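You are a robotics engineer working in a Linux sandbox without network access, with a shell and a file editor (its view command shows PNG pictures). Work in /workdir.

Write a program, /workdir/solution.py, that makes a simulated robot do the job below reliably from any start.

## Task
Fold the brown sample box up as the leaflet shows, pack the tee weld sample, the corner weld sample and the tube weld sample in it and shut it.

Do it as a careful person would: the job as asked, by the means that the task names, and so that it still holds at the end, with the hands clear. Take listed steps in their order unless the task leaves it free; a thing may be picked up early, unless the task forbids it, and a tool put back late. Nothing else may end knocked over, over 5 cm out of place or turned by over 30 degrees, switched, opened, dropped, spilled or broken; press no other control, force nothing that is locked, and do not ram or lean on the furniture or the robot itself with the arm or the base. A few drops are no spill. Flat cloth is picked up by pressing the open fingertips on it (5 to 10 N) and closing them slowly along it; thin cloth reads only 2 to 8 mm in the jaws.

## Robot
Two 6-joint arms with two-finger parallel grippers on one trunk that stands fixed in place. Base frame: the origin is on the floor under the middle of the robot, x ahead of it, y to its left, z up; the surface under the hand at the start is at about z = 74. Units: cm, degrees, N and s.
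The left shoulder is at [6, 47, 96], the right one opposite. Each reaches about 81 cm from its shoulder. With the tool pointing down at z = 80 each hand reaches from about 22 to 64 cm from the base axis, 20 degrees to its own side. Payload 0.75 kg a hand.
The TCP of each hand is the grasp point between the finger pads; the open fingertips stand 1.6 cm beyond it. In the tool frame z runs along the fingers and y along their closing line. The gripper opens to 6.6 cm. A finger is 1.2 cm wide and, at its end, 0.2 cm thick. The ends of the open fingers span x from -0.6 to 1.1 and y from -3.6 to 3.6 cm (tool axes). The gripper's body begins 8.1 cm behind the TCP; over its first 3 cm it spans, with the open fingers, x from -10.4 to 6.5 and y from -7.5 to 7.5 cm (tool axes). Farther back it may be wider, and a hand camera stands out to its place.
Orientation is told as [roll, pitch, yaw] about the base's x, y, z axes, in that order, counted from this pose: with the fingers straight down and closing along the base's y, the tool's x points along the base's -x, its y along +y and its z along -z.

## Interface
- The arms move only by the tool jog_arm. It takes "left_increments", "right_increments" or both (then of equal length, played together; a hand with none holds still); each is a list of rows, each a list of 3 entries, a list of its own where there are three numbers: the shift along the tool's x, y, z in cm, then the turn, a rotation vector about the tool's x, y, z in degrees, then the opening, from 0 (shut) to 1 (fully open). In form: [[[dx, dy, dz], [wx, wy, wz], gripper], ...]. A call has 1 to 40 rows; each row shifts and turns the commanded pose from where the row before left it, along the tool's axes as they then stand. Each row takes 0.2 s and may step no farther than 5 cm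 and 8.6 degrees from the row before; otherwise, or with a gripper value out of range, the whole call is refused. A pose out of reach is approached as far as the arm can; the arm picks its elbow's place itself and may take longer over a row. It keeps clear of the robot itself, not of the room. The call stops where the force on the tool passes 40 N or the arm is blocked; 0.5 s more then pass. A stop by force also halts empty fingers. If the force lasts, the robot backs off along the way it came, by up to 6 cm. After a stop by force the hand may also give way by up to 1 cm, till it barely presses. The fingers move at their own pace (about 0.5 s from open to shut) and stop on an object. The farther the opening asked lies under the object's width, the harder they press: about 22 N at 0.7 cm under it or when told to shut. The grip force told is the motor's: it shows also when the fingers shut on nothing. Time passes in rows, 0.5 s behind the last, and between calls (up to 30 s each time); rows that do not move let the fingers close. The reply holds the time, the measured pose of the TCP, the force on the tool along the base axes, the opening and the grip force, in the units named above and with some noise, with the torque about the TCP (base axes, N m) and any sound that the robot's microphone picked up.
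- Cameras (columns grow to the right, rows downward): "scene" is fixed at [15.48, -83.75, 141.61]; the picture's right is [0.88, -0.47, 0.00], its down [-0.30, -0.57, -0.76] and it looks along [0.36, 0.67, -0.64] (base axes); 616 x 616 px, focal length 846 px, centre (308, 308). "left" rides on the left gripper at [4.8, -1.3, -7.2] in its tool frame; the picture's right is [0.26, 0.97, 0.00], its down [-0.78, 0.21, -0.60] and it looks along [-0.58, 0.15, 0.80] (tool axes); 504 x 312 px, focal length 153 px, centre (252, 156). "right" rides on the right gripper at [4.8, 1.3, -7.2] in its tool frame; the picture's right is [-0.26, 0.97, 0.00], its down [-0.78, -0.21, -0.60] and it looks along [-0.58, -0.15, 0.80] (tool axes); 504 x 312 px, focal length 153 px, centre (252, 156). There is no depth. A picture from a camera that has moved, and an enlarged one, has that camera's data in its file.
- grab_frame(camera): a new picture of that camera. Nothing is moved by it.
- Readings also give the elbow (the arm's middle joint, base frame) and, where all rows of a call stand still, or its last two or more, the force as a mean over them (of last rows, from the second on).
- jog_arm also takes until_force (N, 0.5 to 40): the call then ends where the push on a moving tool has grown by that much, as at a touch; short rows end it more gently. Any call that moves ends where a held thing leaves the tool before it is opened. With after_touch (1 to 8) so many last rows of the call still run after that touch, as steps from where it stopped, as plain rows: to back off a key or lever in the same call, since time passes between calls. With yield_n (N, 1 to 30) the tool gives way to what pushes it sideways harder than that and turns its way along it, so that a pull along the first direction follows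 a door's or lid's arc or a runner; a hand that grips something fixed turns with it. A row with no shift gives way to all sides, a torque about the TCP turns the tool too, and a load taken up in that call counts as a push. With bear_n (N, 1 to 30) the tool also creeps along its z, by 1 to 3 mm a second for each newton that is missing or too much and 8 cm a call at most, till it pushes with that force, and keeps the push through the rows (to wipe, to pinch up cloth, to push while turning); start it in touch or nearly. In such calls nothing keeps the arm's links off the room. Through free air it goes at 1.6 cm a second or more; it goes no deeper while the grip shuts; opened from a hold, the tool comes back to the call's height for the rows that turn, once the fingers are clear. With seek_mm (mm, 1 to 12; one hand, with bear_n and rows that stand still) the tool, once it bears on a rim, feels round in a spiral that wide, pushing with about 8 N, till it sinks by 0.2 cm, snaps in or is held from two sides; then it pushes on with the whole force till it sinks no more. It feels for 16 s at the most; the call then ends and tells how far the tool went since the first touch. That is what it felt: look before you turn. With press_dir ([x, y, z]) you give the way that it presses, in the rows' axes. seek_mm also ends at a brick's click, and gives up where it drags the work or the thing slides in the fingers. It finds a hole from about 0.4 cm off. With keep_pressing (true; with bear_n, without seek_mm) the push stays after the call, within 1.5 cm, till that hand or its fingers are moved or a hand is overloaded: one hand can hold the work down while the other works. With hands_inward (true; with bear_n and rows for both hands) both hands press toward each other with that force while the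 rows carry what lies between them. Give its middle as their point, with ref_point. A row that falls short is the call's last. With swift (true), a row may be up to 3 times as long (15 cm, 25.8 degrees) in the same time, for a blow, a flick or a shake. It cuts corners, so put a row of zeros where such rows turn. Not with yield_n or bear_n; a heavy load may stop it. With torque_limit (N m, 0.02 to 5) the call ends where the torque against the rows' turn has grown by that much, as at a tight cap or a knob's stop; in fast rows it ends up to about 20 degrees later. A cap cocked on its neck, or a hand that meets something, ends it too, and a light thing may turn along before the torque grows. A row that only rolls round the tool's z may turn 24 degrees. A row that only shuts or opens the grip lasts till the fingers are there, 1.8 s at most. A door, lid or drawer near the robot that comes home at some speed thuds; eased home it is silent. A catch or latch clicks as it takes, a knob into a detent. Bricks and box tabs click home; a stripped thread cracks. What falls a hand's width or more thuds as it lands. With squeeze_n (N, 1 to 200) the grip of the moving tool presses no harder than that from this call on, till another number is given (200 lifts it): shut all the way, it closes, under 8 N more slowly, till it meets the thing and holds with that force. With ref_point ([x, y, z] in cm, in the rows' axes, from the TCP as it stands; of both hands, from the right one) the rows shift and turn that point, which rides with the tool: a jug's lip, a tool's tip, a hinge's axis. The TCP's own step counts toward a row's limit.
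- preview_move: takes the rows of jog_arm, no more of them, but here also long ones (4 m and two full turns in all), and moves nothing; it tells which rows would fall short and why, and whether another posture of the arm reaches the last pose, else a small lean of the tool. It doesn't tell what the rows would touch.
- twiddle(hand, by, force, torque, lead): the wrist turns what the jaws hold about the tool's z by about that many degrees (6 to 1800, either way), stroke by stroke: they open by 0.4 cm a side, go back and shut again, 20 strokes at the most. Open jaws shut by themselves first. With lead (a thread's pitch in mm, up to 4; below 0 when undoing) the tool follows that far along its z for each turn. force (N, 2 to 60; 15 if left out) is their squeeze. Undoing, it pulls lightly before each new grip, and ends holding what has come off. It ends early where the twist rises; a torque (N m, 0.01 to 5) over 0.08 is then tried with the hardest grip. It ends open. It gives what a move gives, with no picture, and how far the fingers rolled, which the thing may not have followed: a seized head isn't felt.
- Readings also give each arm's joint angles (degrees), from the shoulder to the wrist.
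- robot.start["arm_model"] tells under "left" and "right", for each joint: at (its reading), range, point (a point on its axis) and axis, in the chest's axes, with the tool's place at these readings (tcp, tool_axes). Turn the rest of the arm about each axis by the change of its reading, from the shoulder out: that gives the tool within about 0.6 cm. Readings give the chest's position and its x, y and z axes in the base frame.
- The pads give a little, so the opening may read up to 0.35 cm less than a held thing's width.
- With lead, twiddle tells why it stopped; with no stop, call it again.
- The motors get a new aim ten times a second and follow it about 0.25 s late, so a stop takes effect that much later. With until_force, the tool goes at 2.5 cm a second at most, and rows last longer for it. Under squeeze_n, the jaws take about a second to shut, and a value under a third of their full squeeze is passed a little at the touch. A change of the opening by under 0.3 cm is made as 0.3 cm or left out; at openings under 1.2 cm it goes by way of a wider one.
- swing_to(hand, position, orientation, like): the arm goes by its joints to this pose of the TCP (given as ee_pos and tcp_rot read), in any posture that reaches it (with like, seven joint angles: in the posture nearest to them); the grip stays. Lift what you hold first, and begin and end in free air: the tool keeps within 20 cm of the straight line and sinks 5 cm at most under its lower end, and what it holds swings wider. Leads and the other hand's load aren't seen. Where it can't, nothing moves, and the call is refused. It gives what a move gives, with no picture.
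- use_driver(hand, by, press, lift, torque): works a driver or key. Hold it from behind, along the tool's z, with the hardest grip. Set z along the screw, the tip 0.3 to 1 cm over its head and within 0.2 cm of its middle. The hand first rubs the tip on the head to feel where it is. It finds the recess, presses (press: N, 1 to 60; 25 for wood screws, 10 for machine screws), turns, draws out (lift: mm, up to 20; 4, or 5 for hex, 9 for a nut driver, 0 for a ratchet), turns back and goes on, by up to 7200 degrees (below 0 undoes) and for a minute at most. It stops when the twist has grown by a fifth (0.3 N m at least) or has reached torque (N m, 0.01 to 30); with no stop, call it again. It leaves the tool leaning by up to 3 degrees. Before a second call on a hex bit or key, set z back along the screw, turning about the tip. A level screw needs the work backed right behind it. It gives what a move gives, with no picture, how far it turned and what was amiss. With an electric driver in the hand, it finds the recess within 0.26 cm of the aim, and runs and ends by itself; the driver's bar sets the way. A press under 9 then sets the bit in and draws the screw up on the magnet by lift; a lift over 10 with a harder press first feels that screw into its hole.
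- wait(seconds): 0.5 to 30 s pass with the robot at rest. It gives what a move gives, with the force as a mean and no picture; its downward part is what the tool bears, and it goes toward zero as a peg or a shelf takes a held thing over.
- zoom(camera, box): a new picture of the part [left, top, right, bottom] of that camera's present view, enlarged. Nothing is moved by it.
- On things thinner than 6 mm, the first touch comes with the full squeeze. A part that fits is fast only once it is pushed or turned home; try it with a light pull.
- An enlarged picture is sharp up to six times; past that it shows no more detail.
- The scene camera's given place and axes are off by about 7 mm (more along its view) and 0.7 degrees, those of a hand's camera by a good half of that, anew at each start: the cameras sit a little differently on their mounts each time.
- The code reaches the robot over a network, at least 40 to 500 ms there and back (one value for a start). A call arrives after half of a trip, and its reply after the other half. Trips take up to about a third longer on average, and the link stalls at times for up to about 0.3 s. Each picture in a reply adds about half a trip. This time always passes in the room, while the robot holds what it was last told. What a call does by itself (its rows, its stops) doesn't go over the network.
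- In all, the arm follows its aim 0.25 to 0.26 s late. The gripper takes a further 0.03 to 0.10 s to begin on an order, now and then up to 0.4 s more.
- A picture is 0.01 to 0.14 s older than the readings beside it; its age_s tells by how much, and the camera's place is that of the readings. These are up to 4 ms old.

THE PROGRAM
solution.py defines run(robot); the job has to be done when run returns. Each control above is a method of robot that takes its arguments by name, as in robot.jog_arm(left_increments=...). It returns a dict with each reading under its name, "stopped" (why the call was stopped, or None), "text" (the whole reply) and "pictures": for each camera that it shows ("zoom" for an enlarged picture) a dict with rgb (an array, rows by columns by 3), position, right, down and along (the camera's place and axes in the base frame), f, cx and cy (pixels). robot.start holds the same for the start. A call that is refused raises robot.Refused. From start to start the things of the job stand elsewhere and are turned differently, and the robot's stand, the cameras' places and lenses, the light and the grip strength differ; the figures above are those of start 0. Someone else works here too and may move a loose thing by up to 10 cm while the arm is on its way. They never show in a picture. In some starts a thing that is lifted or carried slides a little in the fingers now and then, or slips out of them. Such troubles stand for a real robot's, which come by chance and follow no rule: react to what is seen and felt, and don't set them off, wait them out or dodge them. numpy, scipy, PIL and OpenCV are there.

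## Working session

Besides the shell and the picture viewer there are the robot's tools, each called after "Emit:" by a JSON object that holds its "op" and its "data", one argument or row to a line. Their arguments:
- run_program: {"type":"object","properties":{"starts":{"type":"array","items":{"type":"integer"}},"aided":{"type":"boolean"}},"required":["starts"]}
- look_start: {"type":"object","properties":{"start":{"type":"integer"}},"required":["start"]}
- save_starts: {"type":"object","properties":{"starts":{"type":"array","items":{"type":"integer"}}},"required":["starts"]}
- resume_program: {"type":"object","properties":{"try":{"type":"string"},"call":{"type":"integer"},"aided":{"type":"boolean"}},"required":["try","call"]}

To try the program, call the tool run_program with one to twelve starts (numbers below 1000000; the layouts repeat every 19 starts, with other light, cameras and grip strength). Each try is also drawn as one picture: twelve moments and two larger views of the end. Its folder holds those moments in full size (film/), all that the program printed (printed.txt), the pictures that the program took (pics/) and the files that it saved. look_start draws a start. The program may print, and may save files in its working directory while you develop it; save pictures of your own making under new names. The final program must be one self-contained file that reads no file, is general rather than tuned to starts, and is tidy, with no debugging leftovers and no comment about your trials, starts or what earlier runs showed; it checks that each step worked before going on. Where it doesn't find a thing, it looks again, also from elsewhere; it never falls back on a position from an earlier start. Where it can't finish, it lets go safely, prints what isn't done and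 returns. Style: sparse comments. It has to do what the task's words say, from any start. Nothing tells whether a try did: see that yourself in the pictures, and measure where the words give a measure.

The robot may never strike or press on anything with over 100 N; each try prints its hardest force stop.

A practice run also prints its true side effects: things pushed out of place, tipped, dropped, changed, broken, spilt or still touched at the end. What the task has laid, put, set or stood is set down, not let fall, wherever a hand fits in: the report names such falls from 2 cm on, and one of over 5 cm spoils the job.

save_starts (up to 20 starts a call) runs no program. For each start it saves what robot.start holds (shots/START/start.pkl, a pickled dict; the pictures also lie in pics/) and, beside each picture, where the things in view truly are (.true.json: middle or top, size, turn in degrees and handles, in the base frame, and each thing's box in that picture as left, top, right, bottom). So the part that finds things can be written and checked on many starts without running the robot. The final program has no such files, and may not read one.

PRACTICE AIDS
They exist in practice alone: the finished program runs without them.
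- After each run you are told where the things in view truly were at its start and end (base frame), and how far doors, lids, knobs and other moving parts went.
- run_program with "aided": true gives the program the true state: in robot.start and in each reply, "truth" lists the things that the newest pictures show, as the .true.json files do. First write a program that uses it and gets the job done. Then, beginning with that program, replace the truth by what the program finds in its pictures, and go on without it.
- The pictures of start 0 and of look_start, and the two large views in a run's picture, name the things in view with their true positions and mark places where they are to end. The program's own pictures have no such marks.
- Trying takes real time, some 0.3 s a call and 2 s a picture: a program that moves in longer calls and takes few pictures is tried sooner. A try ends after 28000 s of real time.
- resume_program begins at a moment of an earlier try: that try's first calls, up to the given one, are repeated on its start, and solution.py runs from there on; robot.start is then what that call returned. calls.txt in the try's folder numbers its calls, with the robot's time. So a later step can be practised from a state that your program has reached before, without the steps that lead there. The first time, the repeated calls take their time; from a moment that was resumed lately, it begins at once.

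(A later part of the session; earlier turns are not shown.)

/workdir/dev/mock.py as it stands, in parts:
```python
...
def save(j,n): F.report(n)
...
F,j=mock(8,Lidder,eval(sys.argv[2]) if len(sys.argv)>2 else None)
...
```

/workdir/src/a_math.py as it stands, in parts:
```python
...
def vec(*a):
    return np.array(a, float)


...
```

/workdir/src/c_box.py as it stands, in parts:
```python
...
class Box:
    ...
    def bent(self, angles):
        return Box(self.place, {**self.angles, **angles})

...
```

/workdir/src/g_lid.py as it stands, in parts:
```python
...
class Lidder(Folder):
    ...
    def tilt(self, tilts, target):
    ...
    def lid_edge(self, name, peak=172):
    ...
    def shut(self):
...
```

```bash
cd /workdir && cat src/d_sight.py src/e_job.py
```

```text
# ---------------------------------------------------------------- pictures

FINGER_EDGES = [[(0.96, 3.27, 1.61), (1.52, 4.31, -1.)], [(0.96, 3.27, 1.61), (-0.06, 3.27, 1.61)],
                [(-0.06, 3.27, 1.61), (-0.96, 3.51, -1.)]]


def sample(image, uv, order=1):
    return map_coordinates(image, [uv[..., 1] - 0.5, uv[..., 0] - 0.5], order=order)


class View:
    """A picture, sorted into card and table, with the pose that its camera is believed to have."""

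    def __init__(self, picture, arm=None):
        self.f, self.centre, self.arm = picture['f'], vec(picture['cx'], picture['cy']), arm
        self.eye = vec(*picture['position'])
        self.axes = np.stack([picture['right'], picture['down'], picture['along']], 1)
        self.given = (self.eye, self.axes)
        if arm:
            p, R = arm.told
            self.q, self.gap = arm.q, arm.gap
            self.given = ((self.eye - p) @ R - TIP, R.T @ self.axes)
        self.rgb = picture['rgb'].astype(np.float32)
        r, g, b = cv2.split(cv2.GaussianBlur(self.rgb, (0, 0), 0.7))
        total = r + g + b + 1
        self.card = (r - b > 0.1 * total) & (r > g) & (g > b) & (r > 45)
        self.table = (g - r > 0.06 * total) & (b - r > 0.05 * total) & (total > 90)
        self.brown = self.card & (r - b > 0.15 * total)
        self.paper = (r >= b - 0.02 * total) & (r - b < 0.12 * total) & (total > 270)
        self.kind = self.card.astype(np.float32) - self.table
        self.tone = self.rgb[..., 0] - 0.3 * self.rgb[..., 2]

    def pose(self, mount, offset=None):
        eye, axes_ = self.given[0] + mount[:3], turn(mount[3:]) @ self.given[1]
        if self.arm:
            p, R = self.arm.fk(self.q + offset)
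            eye, axes_ = p + R @ eye, R @ axes_
        return eye, axes_

    def project(self, points, pose=None):
        eye, axes_ = pose or (self.eye, self.axes)
        d = (points - eye) @ axes_
        return self.centre + self.f * d[..., :2] / np.maximum(d[..., 2:], 0.01)

    def rays(self, uv):
        return np.c_[(uv - self.centre) / self.f, np.ones(len(uv))] @ self.axes.T

    def shows(self, uv, margin=0):
        return ((uv > margin) & (uv < vec(*self.card.shape[::-1]) - margin)).all(-1)

    def outline(self, frames):
        """Rim points that should stand out against the table: panel index, flat point, pixel and outward normal."""
        index, flat, here, beside, out = [], [], [], [], []
        for i, (name, (R, t)) in enumerate(frames.items()):
            rim, normals = PANELS[name].rim, PANELS[name].rim_normals
            along = np.cross(UP, normals)
            away = np.cross(along, rim - (self.eye - t) @ R)
            away *= np.sign((away * normals).sum(1))[:, None]
            points = rim + np.outer(np.sign(away[:, 2]), UP * HALF_CARD)
            index += [i] * len(rim)
            flat.append(points)
            for store, p in ((here, points), (beside, points + 0.01 * along), (out, points + 1e-3 * away)):
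                store.append(self.project(p @ R.T + t))
        index, flat, uv = np.array(index), np.concatenate(flat), np.concatenate(here)
        n = (np.concatenate(beside) - uv)[:, ::-1] * [1, -1]
        n *= (np.sign((n * (np.concatenate(out) - uv)).sum(1)) / (np.linalg.norm(n, axis=1) + 1e-9))[:, None]
        keep = self.shows(uv, 4)
        for step in (0.5, 3.5):
            keep[keep] = np.isinf(card_depth(frames, self.eye, self.rays(uv[keep] + step * n[keep])))
        return index[keep], flat[keep], uv[keep], n[keep]

    def edges(self, uv, n, reach):
        """The nearest step from card to table along each normal: how far off, and whether there is one."""
        s = np.arange(-reach - 3, reach + 3.1, 0.5)
        line = uv[:, None] + n[:, None] * s[:, None]
        kind, tone = sample(self.kind, line, 0), sample(self.tone, line)
        drop = np.maximum(tone[:, 5:-7] - tone[:, 7:-5], 0) * (kind[:, 1:-11] > 0) * (kind[:, 11:-1] < 0)
        s = s[6:-6]
        nearest = s[np.where(drop > 4, np.abs(s), np.inf).argmin(1)]
        drop = drop * (np.abs(s - nearest[:, None]) < 3.1)
        weight = np.maximum(drop - 0.6 * drop.max(1, initial=0)[:, None], 0)
        return weight @ s / (weight.sum(1) + 1e-9), drop.max(1, initial=0) > 4


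def align(views, model, spread, reaches):
    """Fits model(x) -> (box, camera poses) to the outlines. Gives x, its covariance, and outline points matched and missed."""
    x, spread = np.zeros(len(spread)), np.array(spread, float)
    for reach in reaches:
        box, poses = model(x)
        frames, pairs = box.frames(), []
        for view, pose in zip(views, poses):
            view.eye, view.axes = pose
            index, flat, uv, n = view.outline(frames)
            off, found = view.edges(uv, n, reach)
            pairs.append((index[found], flat[found], (uv + n * off[:, None])[found], n[found]))
        scale = max(0.5, reach / 5)

        def misses(x):
            box, poses = model(x)
            R, t = map(np.array, zip(*box.frames().values()))
            return np.concatenate([((view.project(np.einsum('nij,nj->ni', R[index], flat) + t[index], pose) - uv) * n).sum(1)
                                   for view, pose, (index, flat, uv, n) in zip(views, poses, pairs)])

        for _ in range(3):
            miss = misses(x)
            weight = 1 / (scale**2 + miss**2) / 4
            J = np.array([misses(x + 1e-3 * e) - miss for e in np.eye(len(x))]).T * 1e3
            cover = np.linalg.inv(J.T * weight @ J + np.diag(spread**-2))
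            x = x - cover @ (J.T * weight @ miss + x / spread**2)
    box, poses = model(x)
    frames, matched, missed = box.frames(), 0, 0
    for view, pose in zip(views, poses):
        view.eye, view.axes = pose
        _, _, uv, n = view.outline(frames)
        off, found = view.edges(uv, n, 2)
        matched += (found & (np.abs(off) < 1.2)).sum()
        missed += ((sample(view.kind, uv - 3 * n, 0) < 0) | (sample(view.kind, uv + 3 * n, 0) > 0)).sum()
    return x, cover, matched, missed


def place_camera(view, box, shift=2., twist=4., reaches=(40, 25, 15, 8, 4, 2, 2)):
    eye, axes_ = view.eye, view.axes
    return align([view], lambda x: (box, [(eye + x[:3], turn(x[3:]) @ axes_)]), [shift] * 3 + [twist] * 3, reaches)


def place_box(views, box, loose=(), shift=1., reaches=(16, 8, 4, 2, 2)):
    """The box as the views show it; loose tells how many degrees each uncertain crease may be off."""
    loose, poses = dict(loose), [(view.eye, view.axes) for view in views]

    def model(x):
        return Box(box.place + x[:3], {**box.angles, **{k: box.angles[k] + d for k, d in zip(loose, x[3:])}}), poses

    x, cover, matched, missed = align(views, model, [shift, shift, 4 * shift, *loose.values()], reaches)
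    return model(x)[0], matched, missed


GRID = np.stack(np.meshgrid(np.arange(0, 110, 0.5), np.arange(-75, 75, 0.5), [TABLE], indexing='ij'), -1)[:, :, 0]


def from_above(view, image, height=0.):
    return sample(image.astype(np.float32), view.project(GRID + UP * height))


def blank_guesses(views):
    """The likeliest place of the flat blank, and the likeliest with the lid the other way."""
    seen = sum(from_above(view, view.kind) for view in views)
    seen = np.pad(np.clip(seen, -1, 1), 54)
    cells = np.stack(np.meshgrid(*[np.arange(-54, 55) / 2] * 2, [0.], indexing='ij'), -1)[:, :, 0]
    guesses = []
    for yaw in range(0, 360, 4):
        shape = sum(panel.holds(cells @ rz(yaw)) for panel in PANELS.values()).clip(0, 1).astype(np.float32)
        score = cv2.matchTemplate(seen, 2 * shape - cv2.dilate(shape, np.ones((11, 11))), cv2.TM_CCORR)
        guesses.append((score.max(), *GRID[np.unravel_index(score.argmax(), score.shape)][:2], wrap(yaw)))
    best = max(guesses)
    return [Box(g[1:]) for g in (best, max(g for g in guesses if abs(wrap(g[3] - best[3])) > 120))]


def find_leaflet(views):
    """Balls that cover the leaflet's board, known by its two large drawings and its foot on the table; or None."""
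    across = np.arange(-20.5, 21, 0.5)
    drawn = (np.abs(across + 9.7) < 5) | (np.abs(across - 10.4) < 5)
    rows = [('table', 0, -1.2, across), ('paper', 0, 0.9, across), ('brown', 4, 2.3, across[drawn]), ('paper', 4, 2.3, across[~drawn])]
    maps = [np.pad(np.max([from_above(v, getattr(v, kind), z) for v in views], 0), 44) for kind, z, _, _ in rows]
    best = (0.,)
    for yaw in range(-180, 1, 3):
        score = 1
        for seen, (_, _, back, line) in zip(maps, rows):
            cells = np.round(2 * np.c_[line, np.full(len(line), back)] @ rz(yaw)[:2, :2].T).astype(int) + 44
            kernel = np.zeros((89, 89), np.float32)
            kernel[tuple(cells.T)] = 1
            score = score * cv2.matchTemplate(seen, kernel / kernel.sum(), cv2.TM_CCORR)
        best = max(best, (score.max(), *GRID[np.unravel_index(score.argmax(), score.shape)], yaw))
    note('leaflet', np.round(best, 2))
    if best[0] < 0.15:
        return None
    face = np.array([(a, 0.5 * b + 2, 0.866 * b - 1) for a in np.linspace(-19, 19, 11) for b in np.linspace(1, 28, 8)])
    return np.c_[vec(*best[1:4]) + face @ rz(best[4]).T, np.full(len(face), 3.3)]


def finger_edges(views):
    """Points on the edges of the open fingers: where they are on the hand, their pixels and normals."""
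    view = views[0]
    image = np.median([v.rgb[..., 1] for v in views], 0)
    ends = np.array([np.multiply(edge, [1, s, 1]) - TIP for s in (1, -1) for edge in FINGER_EDGES])
    points = ends[:, :1] + np.linspace(0.2, 0.7, 8)[:, None] * (ends[:, 1:] - ends[:, :1])
    inside = np.repeat([[(0.35, 3.6 * s, 0.3) - TIP] for s in (1, -1)], 3, 0)
    best = None
    for rise in np.arange(-1.2, 1.3, 0.2):
        pose = (view.given[0] + view.given[1][:, 2] * rise, view.given[1])
        uv = view.project(points, pose)
        n = np.array([unit(line[-1] - line[0])[::-1] * [1, -1] for line in uv])[:, None]
        n = n * np.sign(((uv - view.project(inside, pose)) * n).sum(-1))[..., None]
        shifts = np.stack(np.meshgrid(*[np.arange(-26, 27.)] * 2), -1).reshape(-1, 1, 1, 2)
        score = (sample(image, uv + shifts + 1.5 * n) - sample(image, uv + shifts - 1.5 * n)).clip(-40, 40).mean((1, 2))
        if best is None or score.max() > best[0]:
            best = (score.max(), uv + shifts[score.argmax()], n)
    _, uv, n = best
    s = np.arange(-3, 3.1, 0.25)
    line = sample(image, uv[..., None, :] + n[..., None, :] * s[:, None])
    rise = line[..., 4:] - line[..., :-4]
    weight = np.maximum(rise - 0.6 * rise.max(-1, keepdims=True), 1e-9)
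    return points, uv + n * (weight @ s[2:-2] / weight.sum(-1))[..., None], n


def calibrate(arms, sightings, boxes):
    """Joint offsets, camera mounts and the blank's places from (view, covariance, index of the place) sightings."""
    fingers = {h: finger_edges([v for v, _, _ in sightings if v.arm is arms[h] and v.gap > 6.4]) for h in HANDS}
    first = {h: next(v for v, _, _ in sightings if v.arm is arms[h]) for h in HANDS}
    noise = np.diag([0.08] * 3 + [0.2] * 3)**2
    whiten = [np.linalg.cholesky(np.linalg.inv(cover + noise)).T for _, cover, _ in sightings]
    spread = np.tile([2.5] * 6 + [0.5] * 3 + [0.4] * 3, 2)

    def misses(x):
        own = dict(zip(HANDS, x[:24].reshape(2, 2, 6)))
        out = [x[:24] / spread]
        for (view, _, k), W in zip(sightings, whiten):
            box, (offset, mount) = Box(boxes[k].place + x[24 + 3 * k:27 + 3 * k]), own[view.arm.name]
            eye, axes_ = view.pose(mount, offset)
            out.append(W @ np.r_[boxes[k].world(box.local(eye)) - view.eye, turn_of(boxes[k].axes @ box.axes.T @ axes_ @ view.axes.T)])
        for h, (points, uv, n) in fingers.items():
            view, mount = first[h], own[h][1]
            out.append(((view.project(points, (view.given[0] + mount[:3], turn(mount[3:]) @ view.given[1])) - uv) * n).sum(-1).ravel() / 2)
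        return np.concatenate(out)

    fit = least_squares(misses, np.zeros(24 + 3 * len(boxes)), loss='soft_l1', f_scale=1.5)
    for h, (offset, mount) in zip(HANDS, fit.x[:24].reshape(2, 2, 6)):
        arms[h].offset, arms[h].mount = offset, mount
    note('calibrated', fit.cost, 'of', len(fit.fun), fit.x)
    return [Box(box.place + d) for box, d in zip(boxes, fit.x[24:].reshape(-1, 3))]


# ---------------------------------------------------------------- moving about and looking

OTHER = {'left': 'right', 'right': 'left'}


def tool(facing, lean=0., towards=0.):
    """Fingers down with the hand's camera on the side `facing`, the hand then leant over `towards`; both are bearings."""
    return turn(vec(-sin(towards), cos(towards), 0) * lean) @ rz(facing + 180) @ DOWN


def apart(a, b):
    """The least gap between two sets of balls, over any leading axes."""
    far = (a[..., :3]**2).sum(-1)[..., None] + (b[..., :3]**2).sum(-1)[..., None, :] - 2 * a[..., :3] @ b[..., :3].swapaxes(-1, -2)
    return (np.sqrt(np.maximum(far, 0)) - a[..., 3:] - b[..., None, :, 3]).min((-1, -2))


def in_step(free):
    """The quickest way through a table of which steps of two routes may be held at once, or None."""
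    ways = {(0, 0): [(0, 0)]}
    for i, j in np.argwhere(free):
        before = [ways[k] for k in ((i - 1, j - 1), (i - 1, j), (i, j - 1)) if k in ways]
        if before:
            ways[i, j] = min(before, key=len) + [(i, j)]
    return ways.get((free.shape[0] - 1, free.shape[1] - 1))


class Bench:
    def __init__(self, robot):
        self.robot, self.rig = robot, Rig(robot)
        self.box = self.anchor = self.holding = None
        self.leaflet = np.zeros((0, 4))

    def room(self, bodies):
        """Clearance of an arm from the table, the robot's stand and the leaflet."""
        x, _, z, radius = np.moveaxis(bodies[..., 6:, :], -1, 0)
        stand = (np.hypot(np.maximum(x - 17.5, 0), np.maximum(z - 83.5, 0)) - radius).min((-1, -2))
        gap = np.minimum(stand, (z - radius)[..., 0, :].min(-1) - TABLE)
        return np.minimum(gap, apart(bodies[..., 0, :, :], self.leaflet)) if len(self.leaflet) else gap

    def card_balls(self, angles=()):
        if self.box is None:
            return np.array([(40, 0, TABLE, 0.)])
        points = np.concatenate([PANELS[name].spots @ R.T + t for name, (R, t) in self.box.bent(dict(angles)).frames().items()])
        return np.c_[points, np.full(len(points), 0.3)]

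    def route(self, arm, p, R, rise, back):
        """Joint angles along a way that goes up and out to the arm's own side, across by the joints, and back down."""
        def leg(p, R, near):
            top = vec(*p[:2], max(p[2], TABLE + rise))
            return [arm.ik(point, R, near) for point in [p] + [top] * int(top[2] > p[2]) + [top + vec(0, arm.side * back, 0)] * (back > 0)]

        end = arm.solve(p, R)
        if end is None:
            raise Trouble('the %s hand cannot reach %s' % (arm.name, np.round(p)))
        knots = leg(*arm.goal, arm.q + arm.offset) + leg(p, R, end)[::-1]
        if any(q is None for q in knots):
            return None
        route = knots[:1]
        for a, b in zip(knots, knots[1:]):
            poses = [arm.fk(a + (b - a) * t) for t in np.linspace(0, 1, 5)]
            n = max(max(np.linalg.norm(P - p_) / 4, np.linalg.norm(turn_of(R_.T @ Q)) / 14) for (p_, R_), (P, Q) in zip(poses, poses[1:]))
            route += [a + (b - a) * t for t in np.linspace(0, 1, int(np.ceil(4 * n)) + 1)[1:]]
        return route

    def routes(self, hand, goal, card):
        """A hand's routes that keep clear of the room and the card, with the arm's balls along them."""
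        arm, found = self.rig[hand], []
        if goal is None:
            return [([None], arm.bodies(arm.q + arm.offset, arm.grip, arm.push)[None])]
        for back in (0, 7, 15):
            clear = []
            for rise in (0, 7, 10, 14, 19, 25):
                route = self.route(arm, *goal[:2], rise, back)
                if route is not None and len(clear) < 2:
                    balls = np.array([arm.bodies(q, max(arm.grip, goal[2])) for q in route])
                    gaps = np.c_[self.room(balls) - 1, apart(balls[:, 0], card) - 1, balls[:, 0, 0, 2] - TABLE - 5]
                    if (gaps > np.minimum(np.minimum(gaps[0], gaps[-1]), 0.5) - 0.4).all():
                        clear.append((route, balls))
            found += clear
        return found

    def travel(self, **goals):
        """Takes hands through free air to (p, R, opening), given in the base frame."""
        card, best = self.card_balls(), None
        pairs = product(*[self.routes(h, goals.get(h), card) for h in HANDS])
        for (left, a), (right, b) in sorted(pairs, key=lambda pair: max(len(route) for route, _ in pair)):
            if best is None or max(len(left), len(right)) < len(best):
                gaps = apart(a[:, None], b).min(-1)
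                steps = in_step(gaps > min(2.5, gaps[0, 0] - 0.3, gaps[-1, -1] - 0.3))
                if steps and (best is None or len(steps) < len(best)):
                    best = [{'left': left[i], 'right': right[j]} for i, j in steps]
        if best is None:
            raise Trouble('there is no free way for the hands')
        self.rig.play({h: [(*self.rig[h].fk(step[h]), goals[h][2], np.zeros(3)) for step in best[1:] or best] for h in goals}, free=True, swift=True)

    def view(self, hand):
        arm = self.rig[hand]
        view = View(self.robot.grab_frame(camera=hand)['pictures'][hand], arm)
        view.eye, view.axes = view.pose(arm.mount, arm.offset)
        return view

    def sight(self, view, box, **options):
        x, cover, matched, missed = place_camera(view, box, **options)
        return cover if matched > 50 and missed < 0.1 * matched else None

    def find_blank(self, views):
        scores = []
        for box in blank_guesses(views):
            score = 0
            for view in views:
                pose = (view.eye, view.axes)
                _, _, matched, missed = place_camera(view, box)
                view.eye, view.axes = pose
                score += matched - 2 * missed
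            scores.append((score, box))
        score, box = max(scores, key=lambda s: s[0])
        return box if score > 100 else None

    def outlooks(self, hand, count):
        """Postures from which a hand's camera sees much of the blank, unlike each other and in a short round."""
        arm, rng, found = self.rig[hand], np.random.default_rng(0), []
        rim = self.box.world(np.concatenate([PANELS[name].corners for name in PANELS if name != 'base']))
        for _ in range(1500):
            R = tool(rng.uniform(-110, 110) + 90 * arm.side, rng.uniform(0, 35), rng.uniform(0, 360))
            p = self.box.world((0, 4, rng.uniform(8, 18))) + rz(90 * arm.side + rng.uniform(-70, 70))[:, 0] * rng.uniform(0, 26)
            q = arm.solve(p, R)
            if arm.ease(q) > 10 and self.room(arm.bodies(q, 1)) > 3:
                d = (rim - p - R @ arm.camera[0]) @ R @ arm.camera[1]
                u, v = (d[:, :2] / np.maximum(d[:, 2:], 0.1)).T
                seen = (np.abs(u) < 1.55) & (v > -0.97) & ((v < -0.3) | (np.abs(u) < 0.3) & (v < 0.5))
                found.append(((seen / np.maximum(np.linalg.norm(d, axis=1), 22)).sum(), q, p, R))
        found = sorted(found, key=lambda f: -f[0])[:max(len(found) // 4, count)]
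        if not found:
            raise Trouble('the %s hand cannot look at the blank' % hand)
        chosen = found[:1]
        while len(chosen) < count:
            chosen.append(max(found, key=lambda f: min(np.linalg.norm((f[1] - c[1]) * [2, 2, 2, 1, 1, 0.5]) for c in chosen)))
        chosen.sort(key=lambda f: f[1][5])
        if abs(chosen[0][1][5] - arm.q[5]) > abs(chosen[-1][1][5] - arm.q[5]):
            chosen.reverse()
        return [(p, R, 1) for _, _, p, R in chosen]

    def aside(self, hand):
        return vec(30, 33 * self.rig[hand].side, TABLE + 20), tool(90 * self.rig[hand].side), 1

    def survey(self):
        """Looks at the flat blank from several sides, which also tells how the arms and cameras truly sit."""
        sightings = []
        for h in HANDS:
            for i, goal in enumerate(self.outlooks(h, 5)):
                self.travel(**{h: goal}, **({} if i else {OTHER[h]: self.aside(OTHER[h])}))
                view = self.view(h)
                cover = self.sight(view, self.box)
                note(h, 'sighted' if cover is not None else 'lost')
                if cover is not None:
                    sightings.append((view, cover, 0))
        self.box, = calibrate(self.rig.arms, sightings, [self.box])
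        for arm in self.rig.arms.values():
            arm.goal = arm.pose()

    def go(self, step=1.5, spin=6., free=False, rest=0, gently=False, **ways):
        """Moves hands through waypoints (p, R, opening, push) given in the box's axes; None keeps a value."""
        B = self.box.axes
        maps = (self.box.world, lambda R: B @ R, float, lambda f: B @ vec(*f))
        ways = {h: [[None if v is None else f(v) for v, f in zip(point, maps)] for point in (way if isinstance(way, list) else [way])]
                for h, way in ways.items()}
        self.rig.move(ways, step, spin, free, rest, gently=gently)
        self.follow()

    def follow(self):
        """The card goes along with the fingertip that holds it down."""
        if self.anchor:
            hand, before = self.anchor
            now = self.rig[hand].pose()[0]
            self.box = Box(self.box.place + (now - before) * [1, 1, 0], self.box.angles)
            self.anchor = (hand, now)

    def hover(self, **goals):
        self.travel(**{h: (self.box.world(p), self.box.axes @ R, grip) for h, (p, R, grip) in goals.items()})

    def tip(self, hand):
        return self.box.local(self.rig[hand].pose()[0])

    def relook(self, hands, loose=()):
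        views = [self.view(h) for h in hands]
        box, matched, missed = place_box(views, self.box, loose)
        note('relook', hands, box.place - self.box.place, matched, missed, {k: round(box.angles[k]) for k in dict(loose)})
        self.box = box
```

```bash
cd /workdir && cat dev/dbg.py dev/mock.py dev/fake.py dev/mk.sh dev/last.sh dev/lib.py dev/f1.py dev/w1.py
```

```text
import pickle, base64, zlib
np.set_printoptions(precision=2,suppress=True,linewidth=200)
_log=open('log.txt','w')
def note(*a):
    _log.write(' '.join(str(round(float(x),2)) if isinstance(x,(float,np.floating)) else str(x) for x in a)+'\n'); _log.flush()
def tparse(r):
    t=r.get('truth',[]); t=t['things'] if isinstance(t,dict) else t
    return {x['name'].replace('brown sample box ','').replace('brown sample box','box'):x for x in t}
SHORT={'left side':'ls','right side':'rs','left front ear':'lfe','right front ear':'rfe','left back ear':'lbe','right back ear':'rbe','front wall':'fw','wall top':'wt','inner wall':'iw','back wall':'bw','lid':'lid','left lid wing':'lw','right lid wing':'rw','lid flap':'fl'}
def angs(T): return ' '.join(f"{s}={T[k]['now']:.0f}" for k,s in SHORT.items() if k in T and abs(T[k]['now'])>.5)+(f" box={T['box']['centre'][:2]}{T['box']['yaw']:.0f}"+(f" TILT {T['box']['tilt']}" if T['box']['tilt'] else '') if 'box' in T else '')
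class Spy:
    def __init__(s,robot,n=0): s._r=robot; s.n=n; s.start=robot.start; s.Refused=robot.Refused; s.clock=0
    def __getattr__(s,k):
        f=getattr(s._r,k)
        def g(**kw):
            r=f(**kw); s.n+=1; s.clock=r.get('clock',s.clock)
            for l in r['text'].split('\n'):
                if any(w in l.lower() for w in ('click','thud','sound','heard','crack')): note('  SOUND',l[:150])
            if k=='jog_arm':
                for l in r['text'].split('\n'):
                    if any(w in l for w in ('short','clear','reach','block','itself')): note('  TEXT',l[:300])
            return r
        return g
_scene={}
def snap(j,p=(0,0,2),half=16,tag=''):
    v=_scene['v']; P=j.box.world(p); u,w=v.project(P); s=half*v.f/((P-v.eye)@v.axes[:,2])
    s=min(s,307); u=np.clip(u,s,616-s); w=np.clip(w,s,616-s)
    T=tparse(j.robot.zoom(camera='scene',box=[int(u-s),int(w-s),int(u+s),int(w+s)])); note('SNAP',j.robot.n,f't={j.robot.clock}',tag,angs(T),'err',(j.box.place-[*T['box']['centre'][:2],T['box']['yaw']]).round(1) if 'box' in T else ''); return T
def where(j,*hs):
    note('  ',*[f"{h[0]} {j.tip(h)} want {j.box.local(j.rig[h].goal[0])} F {j.box.axes.T@j.rig[h].force} g {j.rig[h].gap}" for h in hs or HANDS])
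def _plain(o):
    if isinstance(o,dict): return {k:_plain(v) for k,v in o.items()}
    if isinstance(o,list): return [_plain(v) for v in o]
    if isinstance(o,tuple): return tuple(_plain(v) for v in o)
    if type(o).__name__ in ('Box','Arm','Sample','Hold'): return ('@',type(o).__name__,_plain(o.__dict__))
    return o
def _rich(o):
    if isinstance(o,dict): return {k:_rich(v) for k,v in o.items()}
    if isinstance(o,list): return [_rich(v) for v in o]
    if isinstance(o,tuple) and len(o)==3 and isinstance(o[0],str) and o[0]=='@':
        x=globals()[o[1]].__new__(globals()[o[1]]); x.__dict__.update(_rich(o[2])); return x
    if isinstance(o,tuple): return tuple(_rich(v) for v in o)
    return o
def save(j,name):
    d={k:v for k,v in j.__dict__.items() if k not in('robot','rig','sightings')}
    pickle.dump(dict(job=_plain(d),arms=_plain(j.rig.arms),n=j.robot.n,scene=_scene['pic']),open(f'ck_{name}.pkl','wb')); note('CHECKPOINT',name,'call',j.robot.n,'t',j.robot.clock)
def begin(robot,cls):
    if STATE is None:
        j=cls(Spy(robot)); _scene['pic']={**robot.start['pictures']['scene'],'rgb':np.zeros((4,4,3),np.uint8)}
    else:
        d=pickle.loads(zlib.decompress(base64.b64decode(STATE))); j=cls.__new__(cls); j.__dict__.update(_rich(d['job'])); j.robot=Spy(robot,d['n'])
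        j.rig=Rig.__new__(Rig); j.rig.robot=j.robot; j.rig.arms=_rich(d['arms']); j.rig.heard=''; j.rig.take(robot.start); _scene['pic']=d['scene']
    for k in ('anchor','holding'): j.__dict__.setdefault(k,None)
    for a in j.rig.arms.values():
        for k,v in dict(finger=0,drift=np.zeros(6)).items(): a.__dict__.setdefault(k,v)
    _scene['v']=View(_scene['pic'])
    return j
JOB=Lidder
def guard(f):
    def run(robot):
        j=begin(robot,JOB)
        try: f(j)
        except Trouble as e:
            note('TROUBLE',e); snap(j); where(j)
        except Exception:
            import traceback; note(traceback.format_exc()[-700:])
    return run
exec(open('/workdir/dev/u6.py').read().split("if __name__")[0])
def angs(*a): return ''
def tparse(*a): return ''
def save(j,n): F.report(n)
def guard(f): return f
_n=note
def note(*a):
    if isinstance(a[0],str) and a[0] in ('share',): _n(*a)
F,j=mock(8,Lidder,eval(sys.argv[2]) if len(sys.argv)>2 else None)
exec(open(sys.argv[1]).read()); run(j)
# kinematic stand-in for the robot: checks paths offline
class Fake:
    class Refused(Exception): pass
    def __init__(s,S):
        s.start=S; s.arms={h:Arm(h,S) for h in HANDS}; s.cmd={h:a.told for h,a in s.arms.items()}; s.q={h:a.q for h,a in s.arms.items()}; s.g={h:1. for h in HANDS}; s.clock=0; s.log=[]
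    def reply(s):
        r=dict(s.start,clock=round(s.clock,1),stopped=None,text='')
        for h,a in s.arms.items():
            p,R=s.cmd[h]; q=s.q[h]; k=-a.side
            r[h+'_ee_pos']=list(p); r[h+'_tcp_rot']=Rotation.from_matrix(R@DOWN.T).as_euler('xyz',degrees=True); r[h+'_joint angles']=[k*q[0],q[1],0,q[2],k*q[3],q[4],k*q[5]]; r[h+'_finger_gap']=6.6*s.g[h]
        return r
    def jog_arm(s,**kw):
        rows={h:kw[h+'_increments'] for h in HANDS if h+'_increments' in kw}; n=len(next(iter(rows.values()))); assert all(len(r)==n for r in rows.values()) and 0<n<=40
        for i in range(n):
            for h in rows:
                d,w,g=rows[h][i]; k=3 if kw.get('swift') else 1; assert np.linalg.norm(d)<=5*k and np.linalg.norm(w)<=8.6*k and 0<=g<=1,(d,w,g)
                p,R=s.cmd[h]; s.cmd[h]=(p+R@d,R@turn(w)); s.g[h]=g; a=s.arms[h]; q=a.ik(s.cmd[h][0]+s.cmd[h][1]@TIP,s.cmd[h][1],s.q[h]); assert q is not None; s.q[h]=q
            B={h:s.arms[h].balls(s.q[h],s.g[h]) for h in HANDS}
            s.log.append((s.clock+.2*i,apart(*B.values()),*[s.arms[h].ease(s.q[h]) for h in HANDS],*[(B[h][6:,2]-B[h][6:,3]).min()-74 for h in HANDS]))
        s.clock+=.2*n+.7; return s.reply()
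    def grab_frame(s,camera): return s.reply()
    def zoom(s,**k): return s.reply()
    def wait(s,seconds): s.clock+=seconds; return s.reply()
    def report(s,tag=''):
        if s.log: L=np.array(s.log); print(f'{tag:14s} t={s.clock:.0f} apart/easeL/easeR/lowL/lowR',L.min(0)[1:].round(1)); s.log=[]
#!/bin/sh
# mk.sh FILE [checkpoint.pkl]
cd /workdir; cat src/*.py dev/dbg.py "$1" > solution.py
python3 - "$2" >> solution.py <<'EOP'
import sys,base64,zlib,pickle
if sys.argv[1]:
    b=open(sys.argv[1],'rb').read(); print('STATE=%r'%base64.b64encode(zlib.compress(b)).decode()); print('resume at call',pickle.loads(b)['n'],file=sys.stderr)
else: print('STATE=None')
EOP
python3 -m py_compile solution.py
#!/bin/sh
# last.sh cols width [glob] : show log of newest run and montage its pictures
cd /workdir; d=$(ls -dt runs/* | head -1); echo $d; cat $d/log.txt | cut -c1-220; tail -5 $d/printed.txt; python3 dev/mont.py $1 $2 $(ls $d/pics/*.png | grep -v /000_ | grep -E "${3:-.}" | tail -${4:-30})
import sys,os,glob,pickle,json
def note(*a): print(*a)
for _f in sorted(glob.glob('/workdir/src/*.py')): exec(compile(open(_f).read().replace('angle > 155','angle > 955'),_f,'exec'))
np.set_printoptions(precision=2,suppress=True,linewidth=200)
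def start(n): return pickle.load(open(f'/workdir/shots/{n}/start.pkl','rb'))
def newest(): return max(glob.glob('/workdir/runs/*'),key=os.path.getmtime)
import time
def truth_of(n):
    t=json.load(open(f'/workdir/shots/{n}/pics/000_scene.true.json'))['things']
    for k in ('left','right'): t+=json.load(open(f'/workdir/shots/{n}/pics/000_{k}.true.json'))['things']
    return {x['name'].replace('brown sample box ','').replace('brown sample box','box'):x for x in t}
def draw(v,box,k=1):
    im=cv2.resize(v.rgb.astype(np.uint8),None,fx=k,fy=k,interpolation=cv2.INTER_CUBIC)
    i,f,uv,n=v.outline(box.frames()); off,ok=v.edges(uv,n,2)
    for u,o,g in zip(uv,off,ok): cv2.circle(im,(int(u[0]*k),int(u[1]*k)),1,(0,255,0) if g and abs(o)<1.2 else (255,0,0),-1)
    return im
def sheet(ims,cols,w=None,path='/tmp/m.png'):
    if w: ims=[cv2.resize(i,(w,int(i.shape[0]*w/i.shape[1])),interpolation=cv2.INTER_AREA) for i in ims]
    H=max(i.shape[0] for i in ims);W=max(i.shape[1] for i in ims); out=np.zeros((H*((len(ims)+cols-1)//cols),W*cols,3),np.uint8)
    for k,i in enumerate(ims): out[k//cols*H:k//cols*H+i.shape[0],k%cols*W:k%cols*W+i.shape[1]]=i
    cv2.imwrite(path,out[...,::-1])
def run(robot):
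    j=begin(robot,Folder); S=robot.start
    V=[View(S['pictures']['scene'])]+[View(S['pictures'][h],j.rig[h]) for h in HANDS]
    j.box=j.find_blank(V); note(j.box.place)
    for v in V: j.sight(v,j.box)
    j.leaflet=find_leaflet(V)
    j.survey(); note(j.box.place); snap(j); save(j,'survey')
    j.side(1); save(j,'side1'); j.side(-1); save(j,'sides')
    j.ear(-1,1); j.ear(-1,-1); j.ear(1,1); j.ear(1,-1); snap(j); save(j,'ears')
exec(open('/workdir/dev/u6.py').read().split("if __name__")[0])
F,j=mock(int(sys.argv[1]),Lidder,(36,-12,-20))
A={k: 90 for k in ('front', 'top', 'inner', ('side', 1), ('side', -1), ('front ear', 1), ('front ear', -1),('back ear',1),('back ear',-1))}
def note(*a): pass
def best(n):
    try: j.lid_plan(n,172); return j.margin
    except Trouble: return -1
for yaw in eval(sys.argv[2]):
  print('yaw',yaw)
  for x in (34,38,42):
    row=[]
    for y in (-6,0,6):
        c=vec(x,y,0)-rz(yaw)@vec(0,15.5,0)
        j.box=Box((*c[:2],yaw),{**A,'base':42}); row.append('(%2.0f,%3.0f)'%tuple(c[:2])+''.join('.' if v<0 else str(int(min(v,9))) for v in map(best,(('wing',1),('wing',-1),'flap'))))
    print(x,*row,flush=True)
```

```bash
cd /workdir && ls start0/pics runs/064_start8 runs/064_start8/pics | head -70; ls pics | head; tail -30 runs/064_start8/log.txt | cut -c1-200
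```

```text
runs/064_start8:
calls.txt
ck_back.pkl
ck_flap.pkl
ck_placed.pkl
ck_twist.pkl
ck_w1.pkl
ck_w2.pkl
film
film.png
log.txt
pics
printed.txt
solution.py

runs/064_start8/pics:
276_zoom.json
276_zoom.png
279_left.json
279_left.png
282_zoom.json
282_zoom.png
286_zoom.json
286_zoom.png
288_zoom.json
288_zoom.png
291_left.json
291_left.png
292_right.json
292_right.png
293_zoom.json
293_zoom.png
296_right.json
296_right.png
301_left.json
301_left.png
302_right.json
302_right.png
303_zoom.json
303_zoom.png
305_left.json
305_left.png
306_right.json
306_right.png
310_zoom.json
310_zoom.png
312_zoom.json
312_zoom.png
315_zoom.json
315_zoom.png
317_zoom.json
317_zoom.png
319_zoom.json
319_zoom.png
320_left.json
320_left.png
321_right.json
321_right.png
324_left.json
324_left.png
325_right.json
325_right.png
329_zoom.json
329_zoom.png
332_zoom.json
332_zoom.png
334_zoom.json
334_zoom.png
336_zoom.json
336_zoom.png
CHECKPOINT twist call 305 t 498.9
share left 15 margin 1.29 hold [ 9.15 -2.    1.7 ] [ 0.   -0.34  0.94] [-0.   -0.94 -0.34]
(-3, -1, 0)
relook ('left', 'right') [ 0.49  0.24 -2.45] 123 225 {'back': 51, 'lid': 8, 'flap': 52}
SNAP 313 t=511.0 0 rs=91 lbe=89 rbe=91 fw=89 wt=80 iw=99 bw=28 lid=50 lw=1 fl=2 box=[31.0, 7.3]-20 err [-0.2 -0.3 -0. ]
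   l [-3.07 13.32 11.47] want [-3.01 13.59 11.41] F [1.4  0.83 3.6 ] g 6.59
SNAP 315 t=515.8 1 rs=91 lbe=89 rbe=91 fw=89 wt=80 iw=99 bw=53 lid=70 lw=1 fl=1 box=[30.9, 7.3]-19 err [-0.1 -0.2 -1. ]
   l [-2.88  0.98 12.82] want [-2.99  1.09 12.65] F [-7.22  4.61  1.7 ] g 4.62
SNAP 317 t=521.2 2 rs=91 lbe=89 rbe=91 fw=89 wt=80 iw=99 bw=32 lid=75 lw=1 fl=-8 box=[31.0, 7.4]-19 err [-0.1 -0.3 -1. ]
   l [-2.86  5.83 12.15] want [-3.02  5.85 11.82] F [-5.07  4.86  1.3 ] g 0.24
SNAP 319 t=526.2 3 rs=91 lfe=90 rbe=91 fw=89 wt=80 iw=99 bw=22 lid=49 lw=1 fl=-1 box=[31.0, 7.4]-19 err [-0.1 -0.3 -1. ]
   l [-2.94 10.8  17.79] want [-3.   11.05 17.72] F [-1.01 -0.15 -6.3 ] g 6.59
relook ('left', 'right') [-0.35 -0.09  0.11] 124 79 {'back': 49, 'lid': 7, 'flap': 86}
CHECKPOINT flap call 321 t 526.2
share left 5 3.0
relook ('left', 'right') [-0.21  0.1   0.06] 126 107 {'back': 49, 'lid': 5}
SNAP 328 t=540.0 0 rs=91 lbe=89 rbe=91 fw=89 wt=80 iw=99 bw=48 lid=67 lw=1 fl=-1 box=[31.0, 7.5]-19 err [-0.7 -0.4 -0.9]
   l [0.1  6.76 7.21] want [0.   7.57 6.99] F [-8.05  5.49  2.2 ] g 0.0
SNAP 330 t=542.9 1 rfe=90 lbe=89 rbe=91 fw=89 wt=80 iw=99 bw=72 lid=74 lw=1 fl=-1 box=[30.9, 7.6]-19 TILT 2 err [-0.6 -0.5 -0.9]
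   l [-0.    3.23  6.79] want [-0.    3.82  6.7 ] F [-7.02  6.18  2.4 ] g 0.0
SNAP 332 t=544.5 2 rs=91 lbe=89 rbe=91 fw=89 wt=80 iw=99 bw=76 lid=78 lw=1 fl=-1 box=[30.9, 7.6]-19 err [-0.6 -0.5 -0.9]
   l [-0.15  2.34  6.19] want [-0.    2.84  6.17] F [-9.06  8.    2.4 ] g 0.0
SNAP 334 t=546.3 3 rs=91 lbe=89 rbe=91 fw=89 wt=80 iw=99 bw=78 lid=84 lw=1 fl=-6 box=[31.1, 7.5]-19 err [-0.8 -0.4 -0.9]
   l [0.11 1.83 5.67] want [0.   1.46 5.74] F [-10.47  11.32   5.4 ] g 0.0
SNAP 336 t=548.3 4 rs=91 lbe=89 rbe=91 fw=89 wt=80 iw=99 bw=75 lid=90 lw=1 fl=-8 box=[31.8, 6.8]-18 err [-1.5  0.3 -1.9]
   l [1.19 1.29 5.42] want [ 0.   -0.74  5.26] F [-12.7   20.72   7.9 ] g 0.0
stopped: stopped in row 5 (left hand): the force on the tool passed its limit at 42 N (the readings are from after the stop) (hand on the other arm); the commanded pose is now the measured one
TROUBLE a hand was stopped
SNAP 338 t=550.1  rs=91 lbe=89 rbe=91 fw=89 wt=80 iw=99 bw=73 lid=96 lw=-3 rw=-3 fl=-5 box=[32.6, 6.3]-17 err [-2.3  0.8 -2.9]
   l [2.09 1.13 5.1 ] want [2.09 1.13 5.1 ] F [ 7.96 -4.67  3.1 ] g 0.97 r [ 2.18 -7.23  0.08] want [ 2.18 -7.23  0.08] F [ 0.67 -1.56  3.1 ] g 0.0
```

View /workdir/start0/pics/000_scene.png

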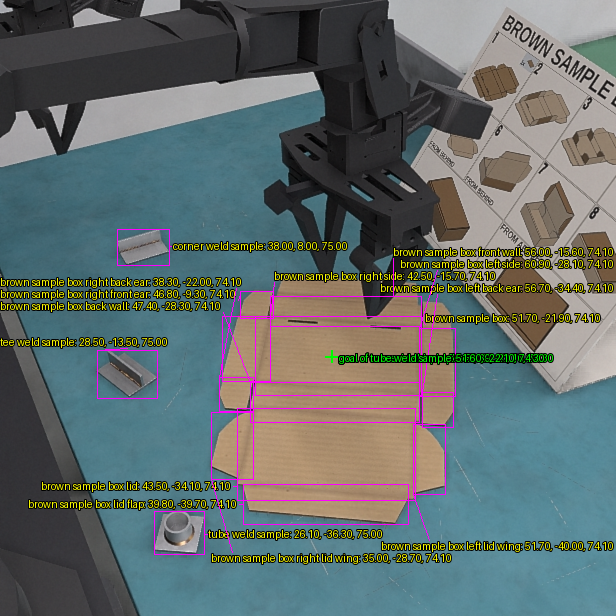

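```bash
cd /workdir && cp dev/f3.py dev/f3_air.py && cat > dev/f3.py <<'EOF'
@guard
def run(j):
    j.box=j.box.bent({k: 90 for k in ('front', 'top', 'inner', ('side', 1), ('side', -1), ('front ear', 1), ('front ear', -1),('back ear',1),('back ear',-1))})
    j.tilt([94,44], vec(33,-12,-30)); save(j,'reared')
    j.lid_edge(('wing',1)); save(j,'w1')
    j.lid_edge(('wing',-1)); save(j,'w2')
    j.lid_edge('flap'); save(j,'flap')
    j.tilt([0], vec(34,0,-33)); save(j,'down')
    j.shut()
EOF
sed -n 1,14p dev/u6.py; time python3 dev/mock.py dev/f3.py "(36,-2,-33)"
```

```text
exec(open('/workdir/dev/lib.py').read()); exec(open('/workdir/dev/fake.py').read())
LF=pickle.load(open('/workdir/dev/leaflets.pkl','rb'))
def snap(*a,**k): pass
def where(*a): pass
def mock(n,cls,place=None):
    F=Fake(start(n)); j=cls(F); T=truth_of(n)['box']; j.box=Box(place or [*T['centre'][:2],T['yaw']]); j.leaflet=LF[n]
    j.view=lambda h:None; j.relook=lambda *a,**k:None; j.rig.settle=lambda *a:None
    for a in j.rig.arms.values(): a.give=lambda q,f:np.zeros(6)
    j.press_home=lambda *a,**k:None
    return F,j
if __name__=='__main__':
    F,j=mock(int(sys.argv[1]),Folder,eval(sys.argv[2]) if len(sys.argv)>2 else None)
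    for k,*a in (('side',1),('side',-1),('ear',-1,1),('ear',-1,-1),('ear',1,1),('ear',1,-1),('raise_front',),('roll_front',)):
        t=time.time(); getattr(j,k)(*a); F.report(f'{k}{a} {time.time()-t:.1f}')
share left 9 1.2550685098537882
reared         t=34 apart/easeL/easeR/lowL/lowR [11.4 11.  41.7  1.8 27.8]
share right 3 margin 3 hold [-7.5  15.7   0.52] [-0.22  0.38  0.9 ] [ 0.29  0.9  -0.31]
w1             t=65 apart/easeL/easeR/lowL/lowR [ 3.5 15.1 11.1  5.5  5.9]
share left 3 margin 2.044515728691797 hold [ 2.   15.7   0.62] [ 0.32 -0.56  0.77] [ 0.88 -0.12 -0.45]
w2             t=99 apart/easeL/easeR/lowL/lowR [ 2.  15.3 15.6  5.3  3.7]
share left 9 margin 1.0272983907454165 hold [ 0.   10.8   0.62] [ 0.56 -0.32  0.77] [ 0.12 -0.88 -0.45]
share left 0 margin 0.22501376313236593 hold [-4.   10.8   0.62] [ 0.32 -0.56  0.77] [-0.34 -0.82 -0.45]
share left 5 margin 0.22243380460949386 hold [ 4.   10.8   0.62] [-0.32 -0.56  0.77] [ 0.34 -0.82 -0.45]
flap           t=133 apart/easeL/easeR/lowL/lowR [ 0.8  8.3 15.   6.   3.7]
share right 6 0.2505193921174964
down           t=153 apart/easeL/easeR/lowL/lowR [ 3.6  9.9  1.9 14.8  3.7]
share left 5 margin 1.9259035993157552 hold [ 0.  -6.4  1. ] [-0.22 -0.6   0.77] [-0.63 -0.51 -0.58]
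real	0m5.411s
user	0m5.319s
sys	0m0.145s
```

```bash
cd /workdir && dev/mk.sh dev/f3.py runs/062_start8/ck_carried.pkl
```

```text
resume at call 231
```

Emit:
{"op": "resume_program", "data": {
  "try": "062_start8",
  "call": 231,
  "aided": true
}}

```text
start 8: the program ran to its end; ended at 502 s after 74 calls; force stops 1, the hardest at 40 N; side effects: lab box lid is still touched; lab box flap is still touched; picture: runs/065_start8/film.png
truly, at the start (base frame, cm): brown sample box middle [36.2, -3.8, 74.1], turned -35.0 degrees; tee weld sample middle [39.6, 24.8, 75.0], turned -35.0 degrees; brown sample box inside top [36.3, -3.6, 74.3], turned -35.0 degrees; corner weld sample middle [23.7, 20.0, 75.0], turned 99.0 degrees; tube weld sample middle [62.7, -18.0, 75.0], turned 59.0 degrees; brown sample box right front ear middle [40.7, -16.5, 74.1], turned to -0.0 degrees (shut 90.0, open 0.0); brown sample box right side middle [45.2, -10.2, 74.1], turned to 0.0 degrees (shut 90.0, open 0.0); brown sample box wall top middle [30.4, -11.8, 74.1], turned to -0.0 degrees (shut 90.0, open 0.0); brown sample box front wall middle [31.7, -10.0, 74.1], turned to -0.0 degrees (shut 90.0, open 0.0); brown sample box inner wall middle [29.1, -13.7, 74.1], turned to -0.0 degrees (shut 90.0, open 0.0); brown sample box right back ear middle [49.6, -4.0, 74.1], turned to 0.0 degrees (shut 90.0, open 0.0); brown sample box left lid wing middle [36.6, 14.3, 74.1], turned to 0.0 degrees (shut 90.0, open 0.0); brown sample box left back ear middle [31.5, 8.8, 74.1], turned to 0.0 degrees (shut 90.0, open 0.0); brown sample box back wall middle [40.6, 2.5, 74.1], turned to -0.0 degrees (shut 90.0, open 0.0); brown sample box left front ear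 middle [22.6, -3.7, 74.1], turned to -0.0 degrees (shut 90.0, open 0.0); brown sample box left side middle [27.1, 2.7, 74.1], turned to 0.0 degrees (shut 90.0, open 0.0)
truly, at the end (base frame, cm): brown sample box middle [34.6, -12.8, 77.6], turned -33.0 degrees; tee weld sample middle [39.6, 24.8, 75.0], turned -35.0 degrees; corner weld sample middle [23.7, 20.0, 75.0], turned 99.0 degrees; tube weld sample middle [62.7, -18.0, 75.0], turned 59.0 degrees; brown sample box lid flap middle [45.5, 4.3, 74.2], turned to -0.1 degrees (shut 90.0, open 0.0); brown sample box back wall middle [38.1, -7.3, 74.1], turned to 37.0 degrees (shut 90.0, open 0.0); brown sample box lid middle [41.9, -1.3, 74.2], turned to 0.1 degrees (shut 90.0, open 0.0); brown sample box right back ear middle [43.3, -12.0, 75.9], turned to 91.5 degrees (shut 90.0, open 0.0); brown sample box left back ear middle [31.7, -4.4, 75.9], turned to 89.0 degrees (shut 90.0, open 0.0); brown sample box right lid wing middle [49.9, -6.1, 75.4], turned to 63.5 degrees (shut 90.0, open 0.0); brown sample box left lid wing middle [33.5, 4.3, 74.4], turned to 8.6 degrees (shut 90.0, open 0.0); brown sample box right side middle [42.9, -16.7, 79.1], turned to 91.4 degrees (shut 90.0, open 0.0); brown sample box left side middle [27.5, -6.9, 79.1], turned to 89.0 degrees (shut 90.0, open 0.0); brown sample box inner wall middle [33.1, -15.1, 82.2], turned to 99.1 degrees (shut 90.0, open 0.0); brown sample box wall top middle [33.6, -14.4, 84.0], turned to 79.7 degrees (shut 90.0, open 0.0); brown sample box front wall middle [32.8, -15.6, 82.6], turned to 89.3 degrees (shut 90.0, open 0.0)
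truly, parts that move: brown sample box right front ear turns from 90 (shut) to 0 (open) degrees: -0 at the start, -0 to 89.5 on the way, 89.5 at the end; brown sample box right side turns from 90 (shut) to 0 (open) degrees: 0 at the start, 0 to 91.5 on the way, 91.4 at the end; brown sample box wall top turns from 90 (shut) to 0 (open) degrees: -0 at the start, -0 to 79.7 on the way, 79.7 at the end; brown sample box front wall turns from 90 (shut) to 0 (open) degrees: -0 at the start, -0 to 89.3 on the way, 89.3 at the end; brown sample box inner wall turns from 90 (shut) to 0 (open) degrees: -0 at the start, -0 to 99.1 on the way, 99.1 at the end; brown sample box right back ear turns from 90 (shut) to 0 (open) degrees: 0 at the start, 0 to 92.2 on the way, 91.5 at the end; brown sample box left lid wing turns from 90 (shut) to 0 (open) degrees: 0 at the start, 0 to 19 on the way, 8.6 at the end; brown sample box left back ear turns from 90 (shut) to 0 (open) degrees: 0 at the start, 0 to 89.1 on the way, 89 at the end
```

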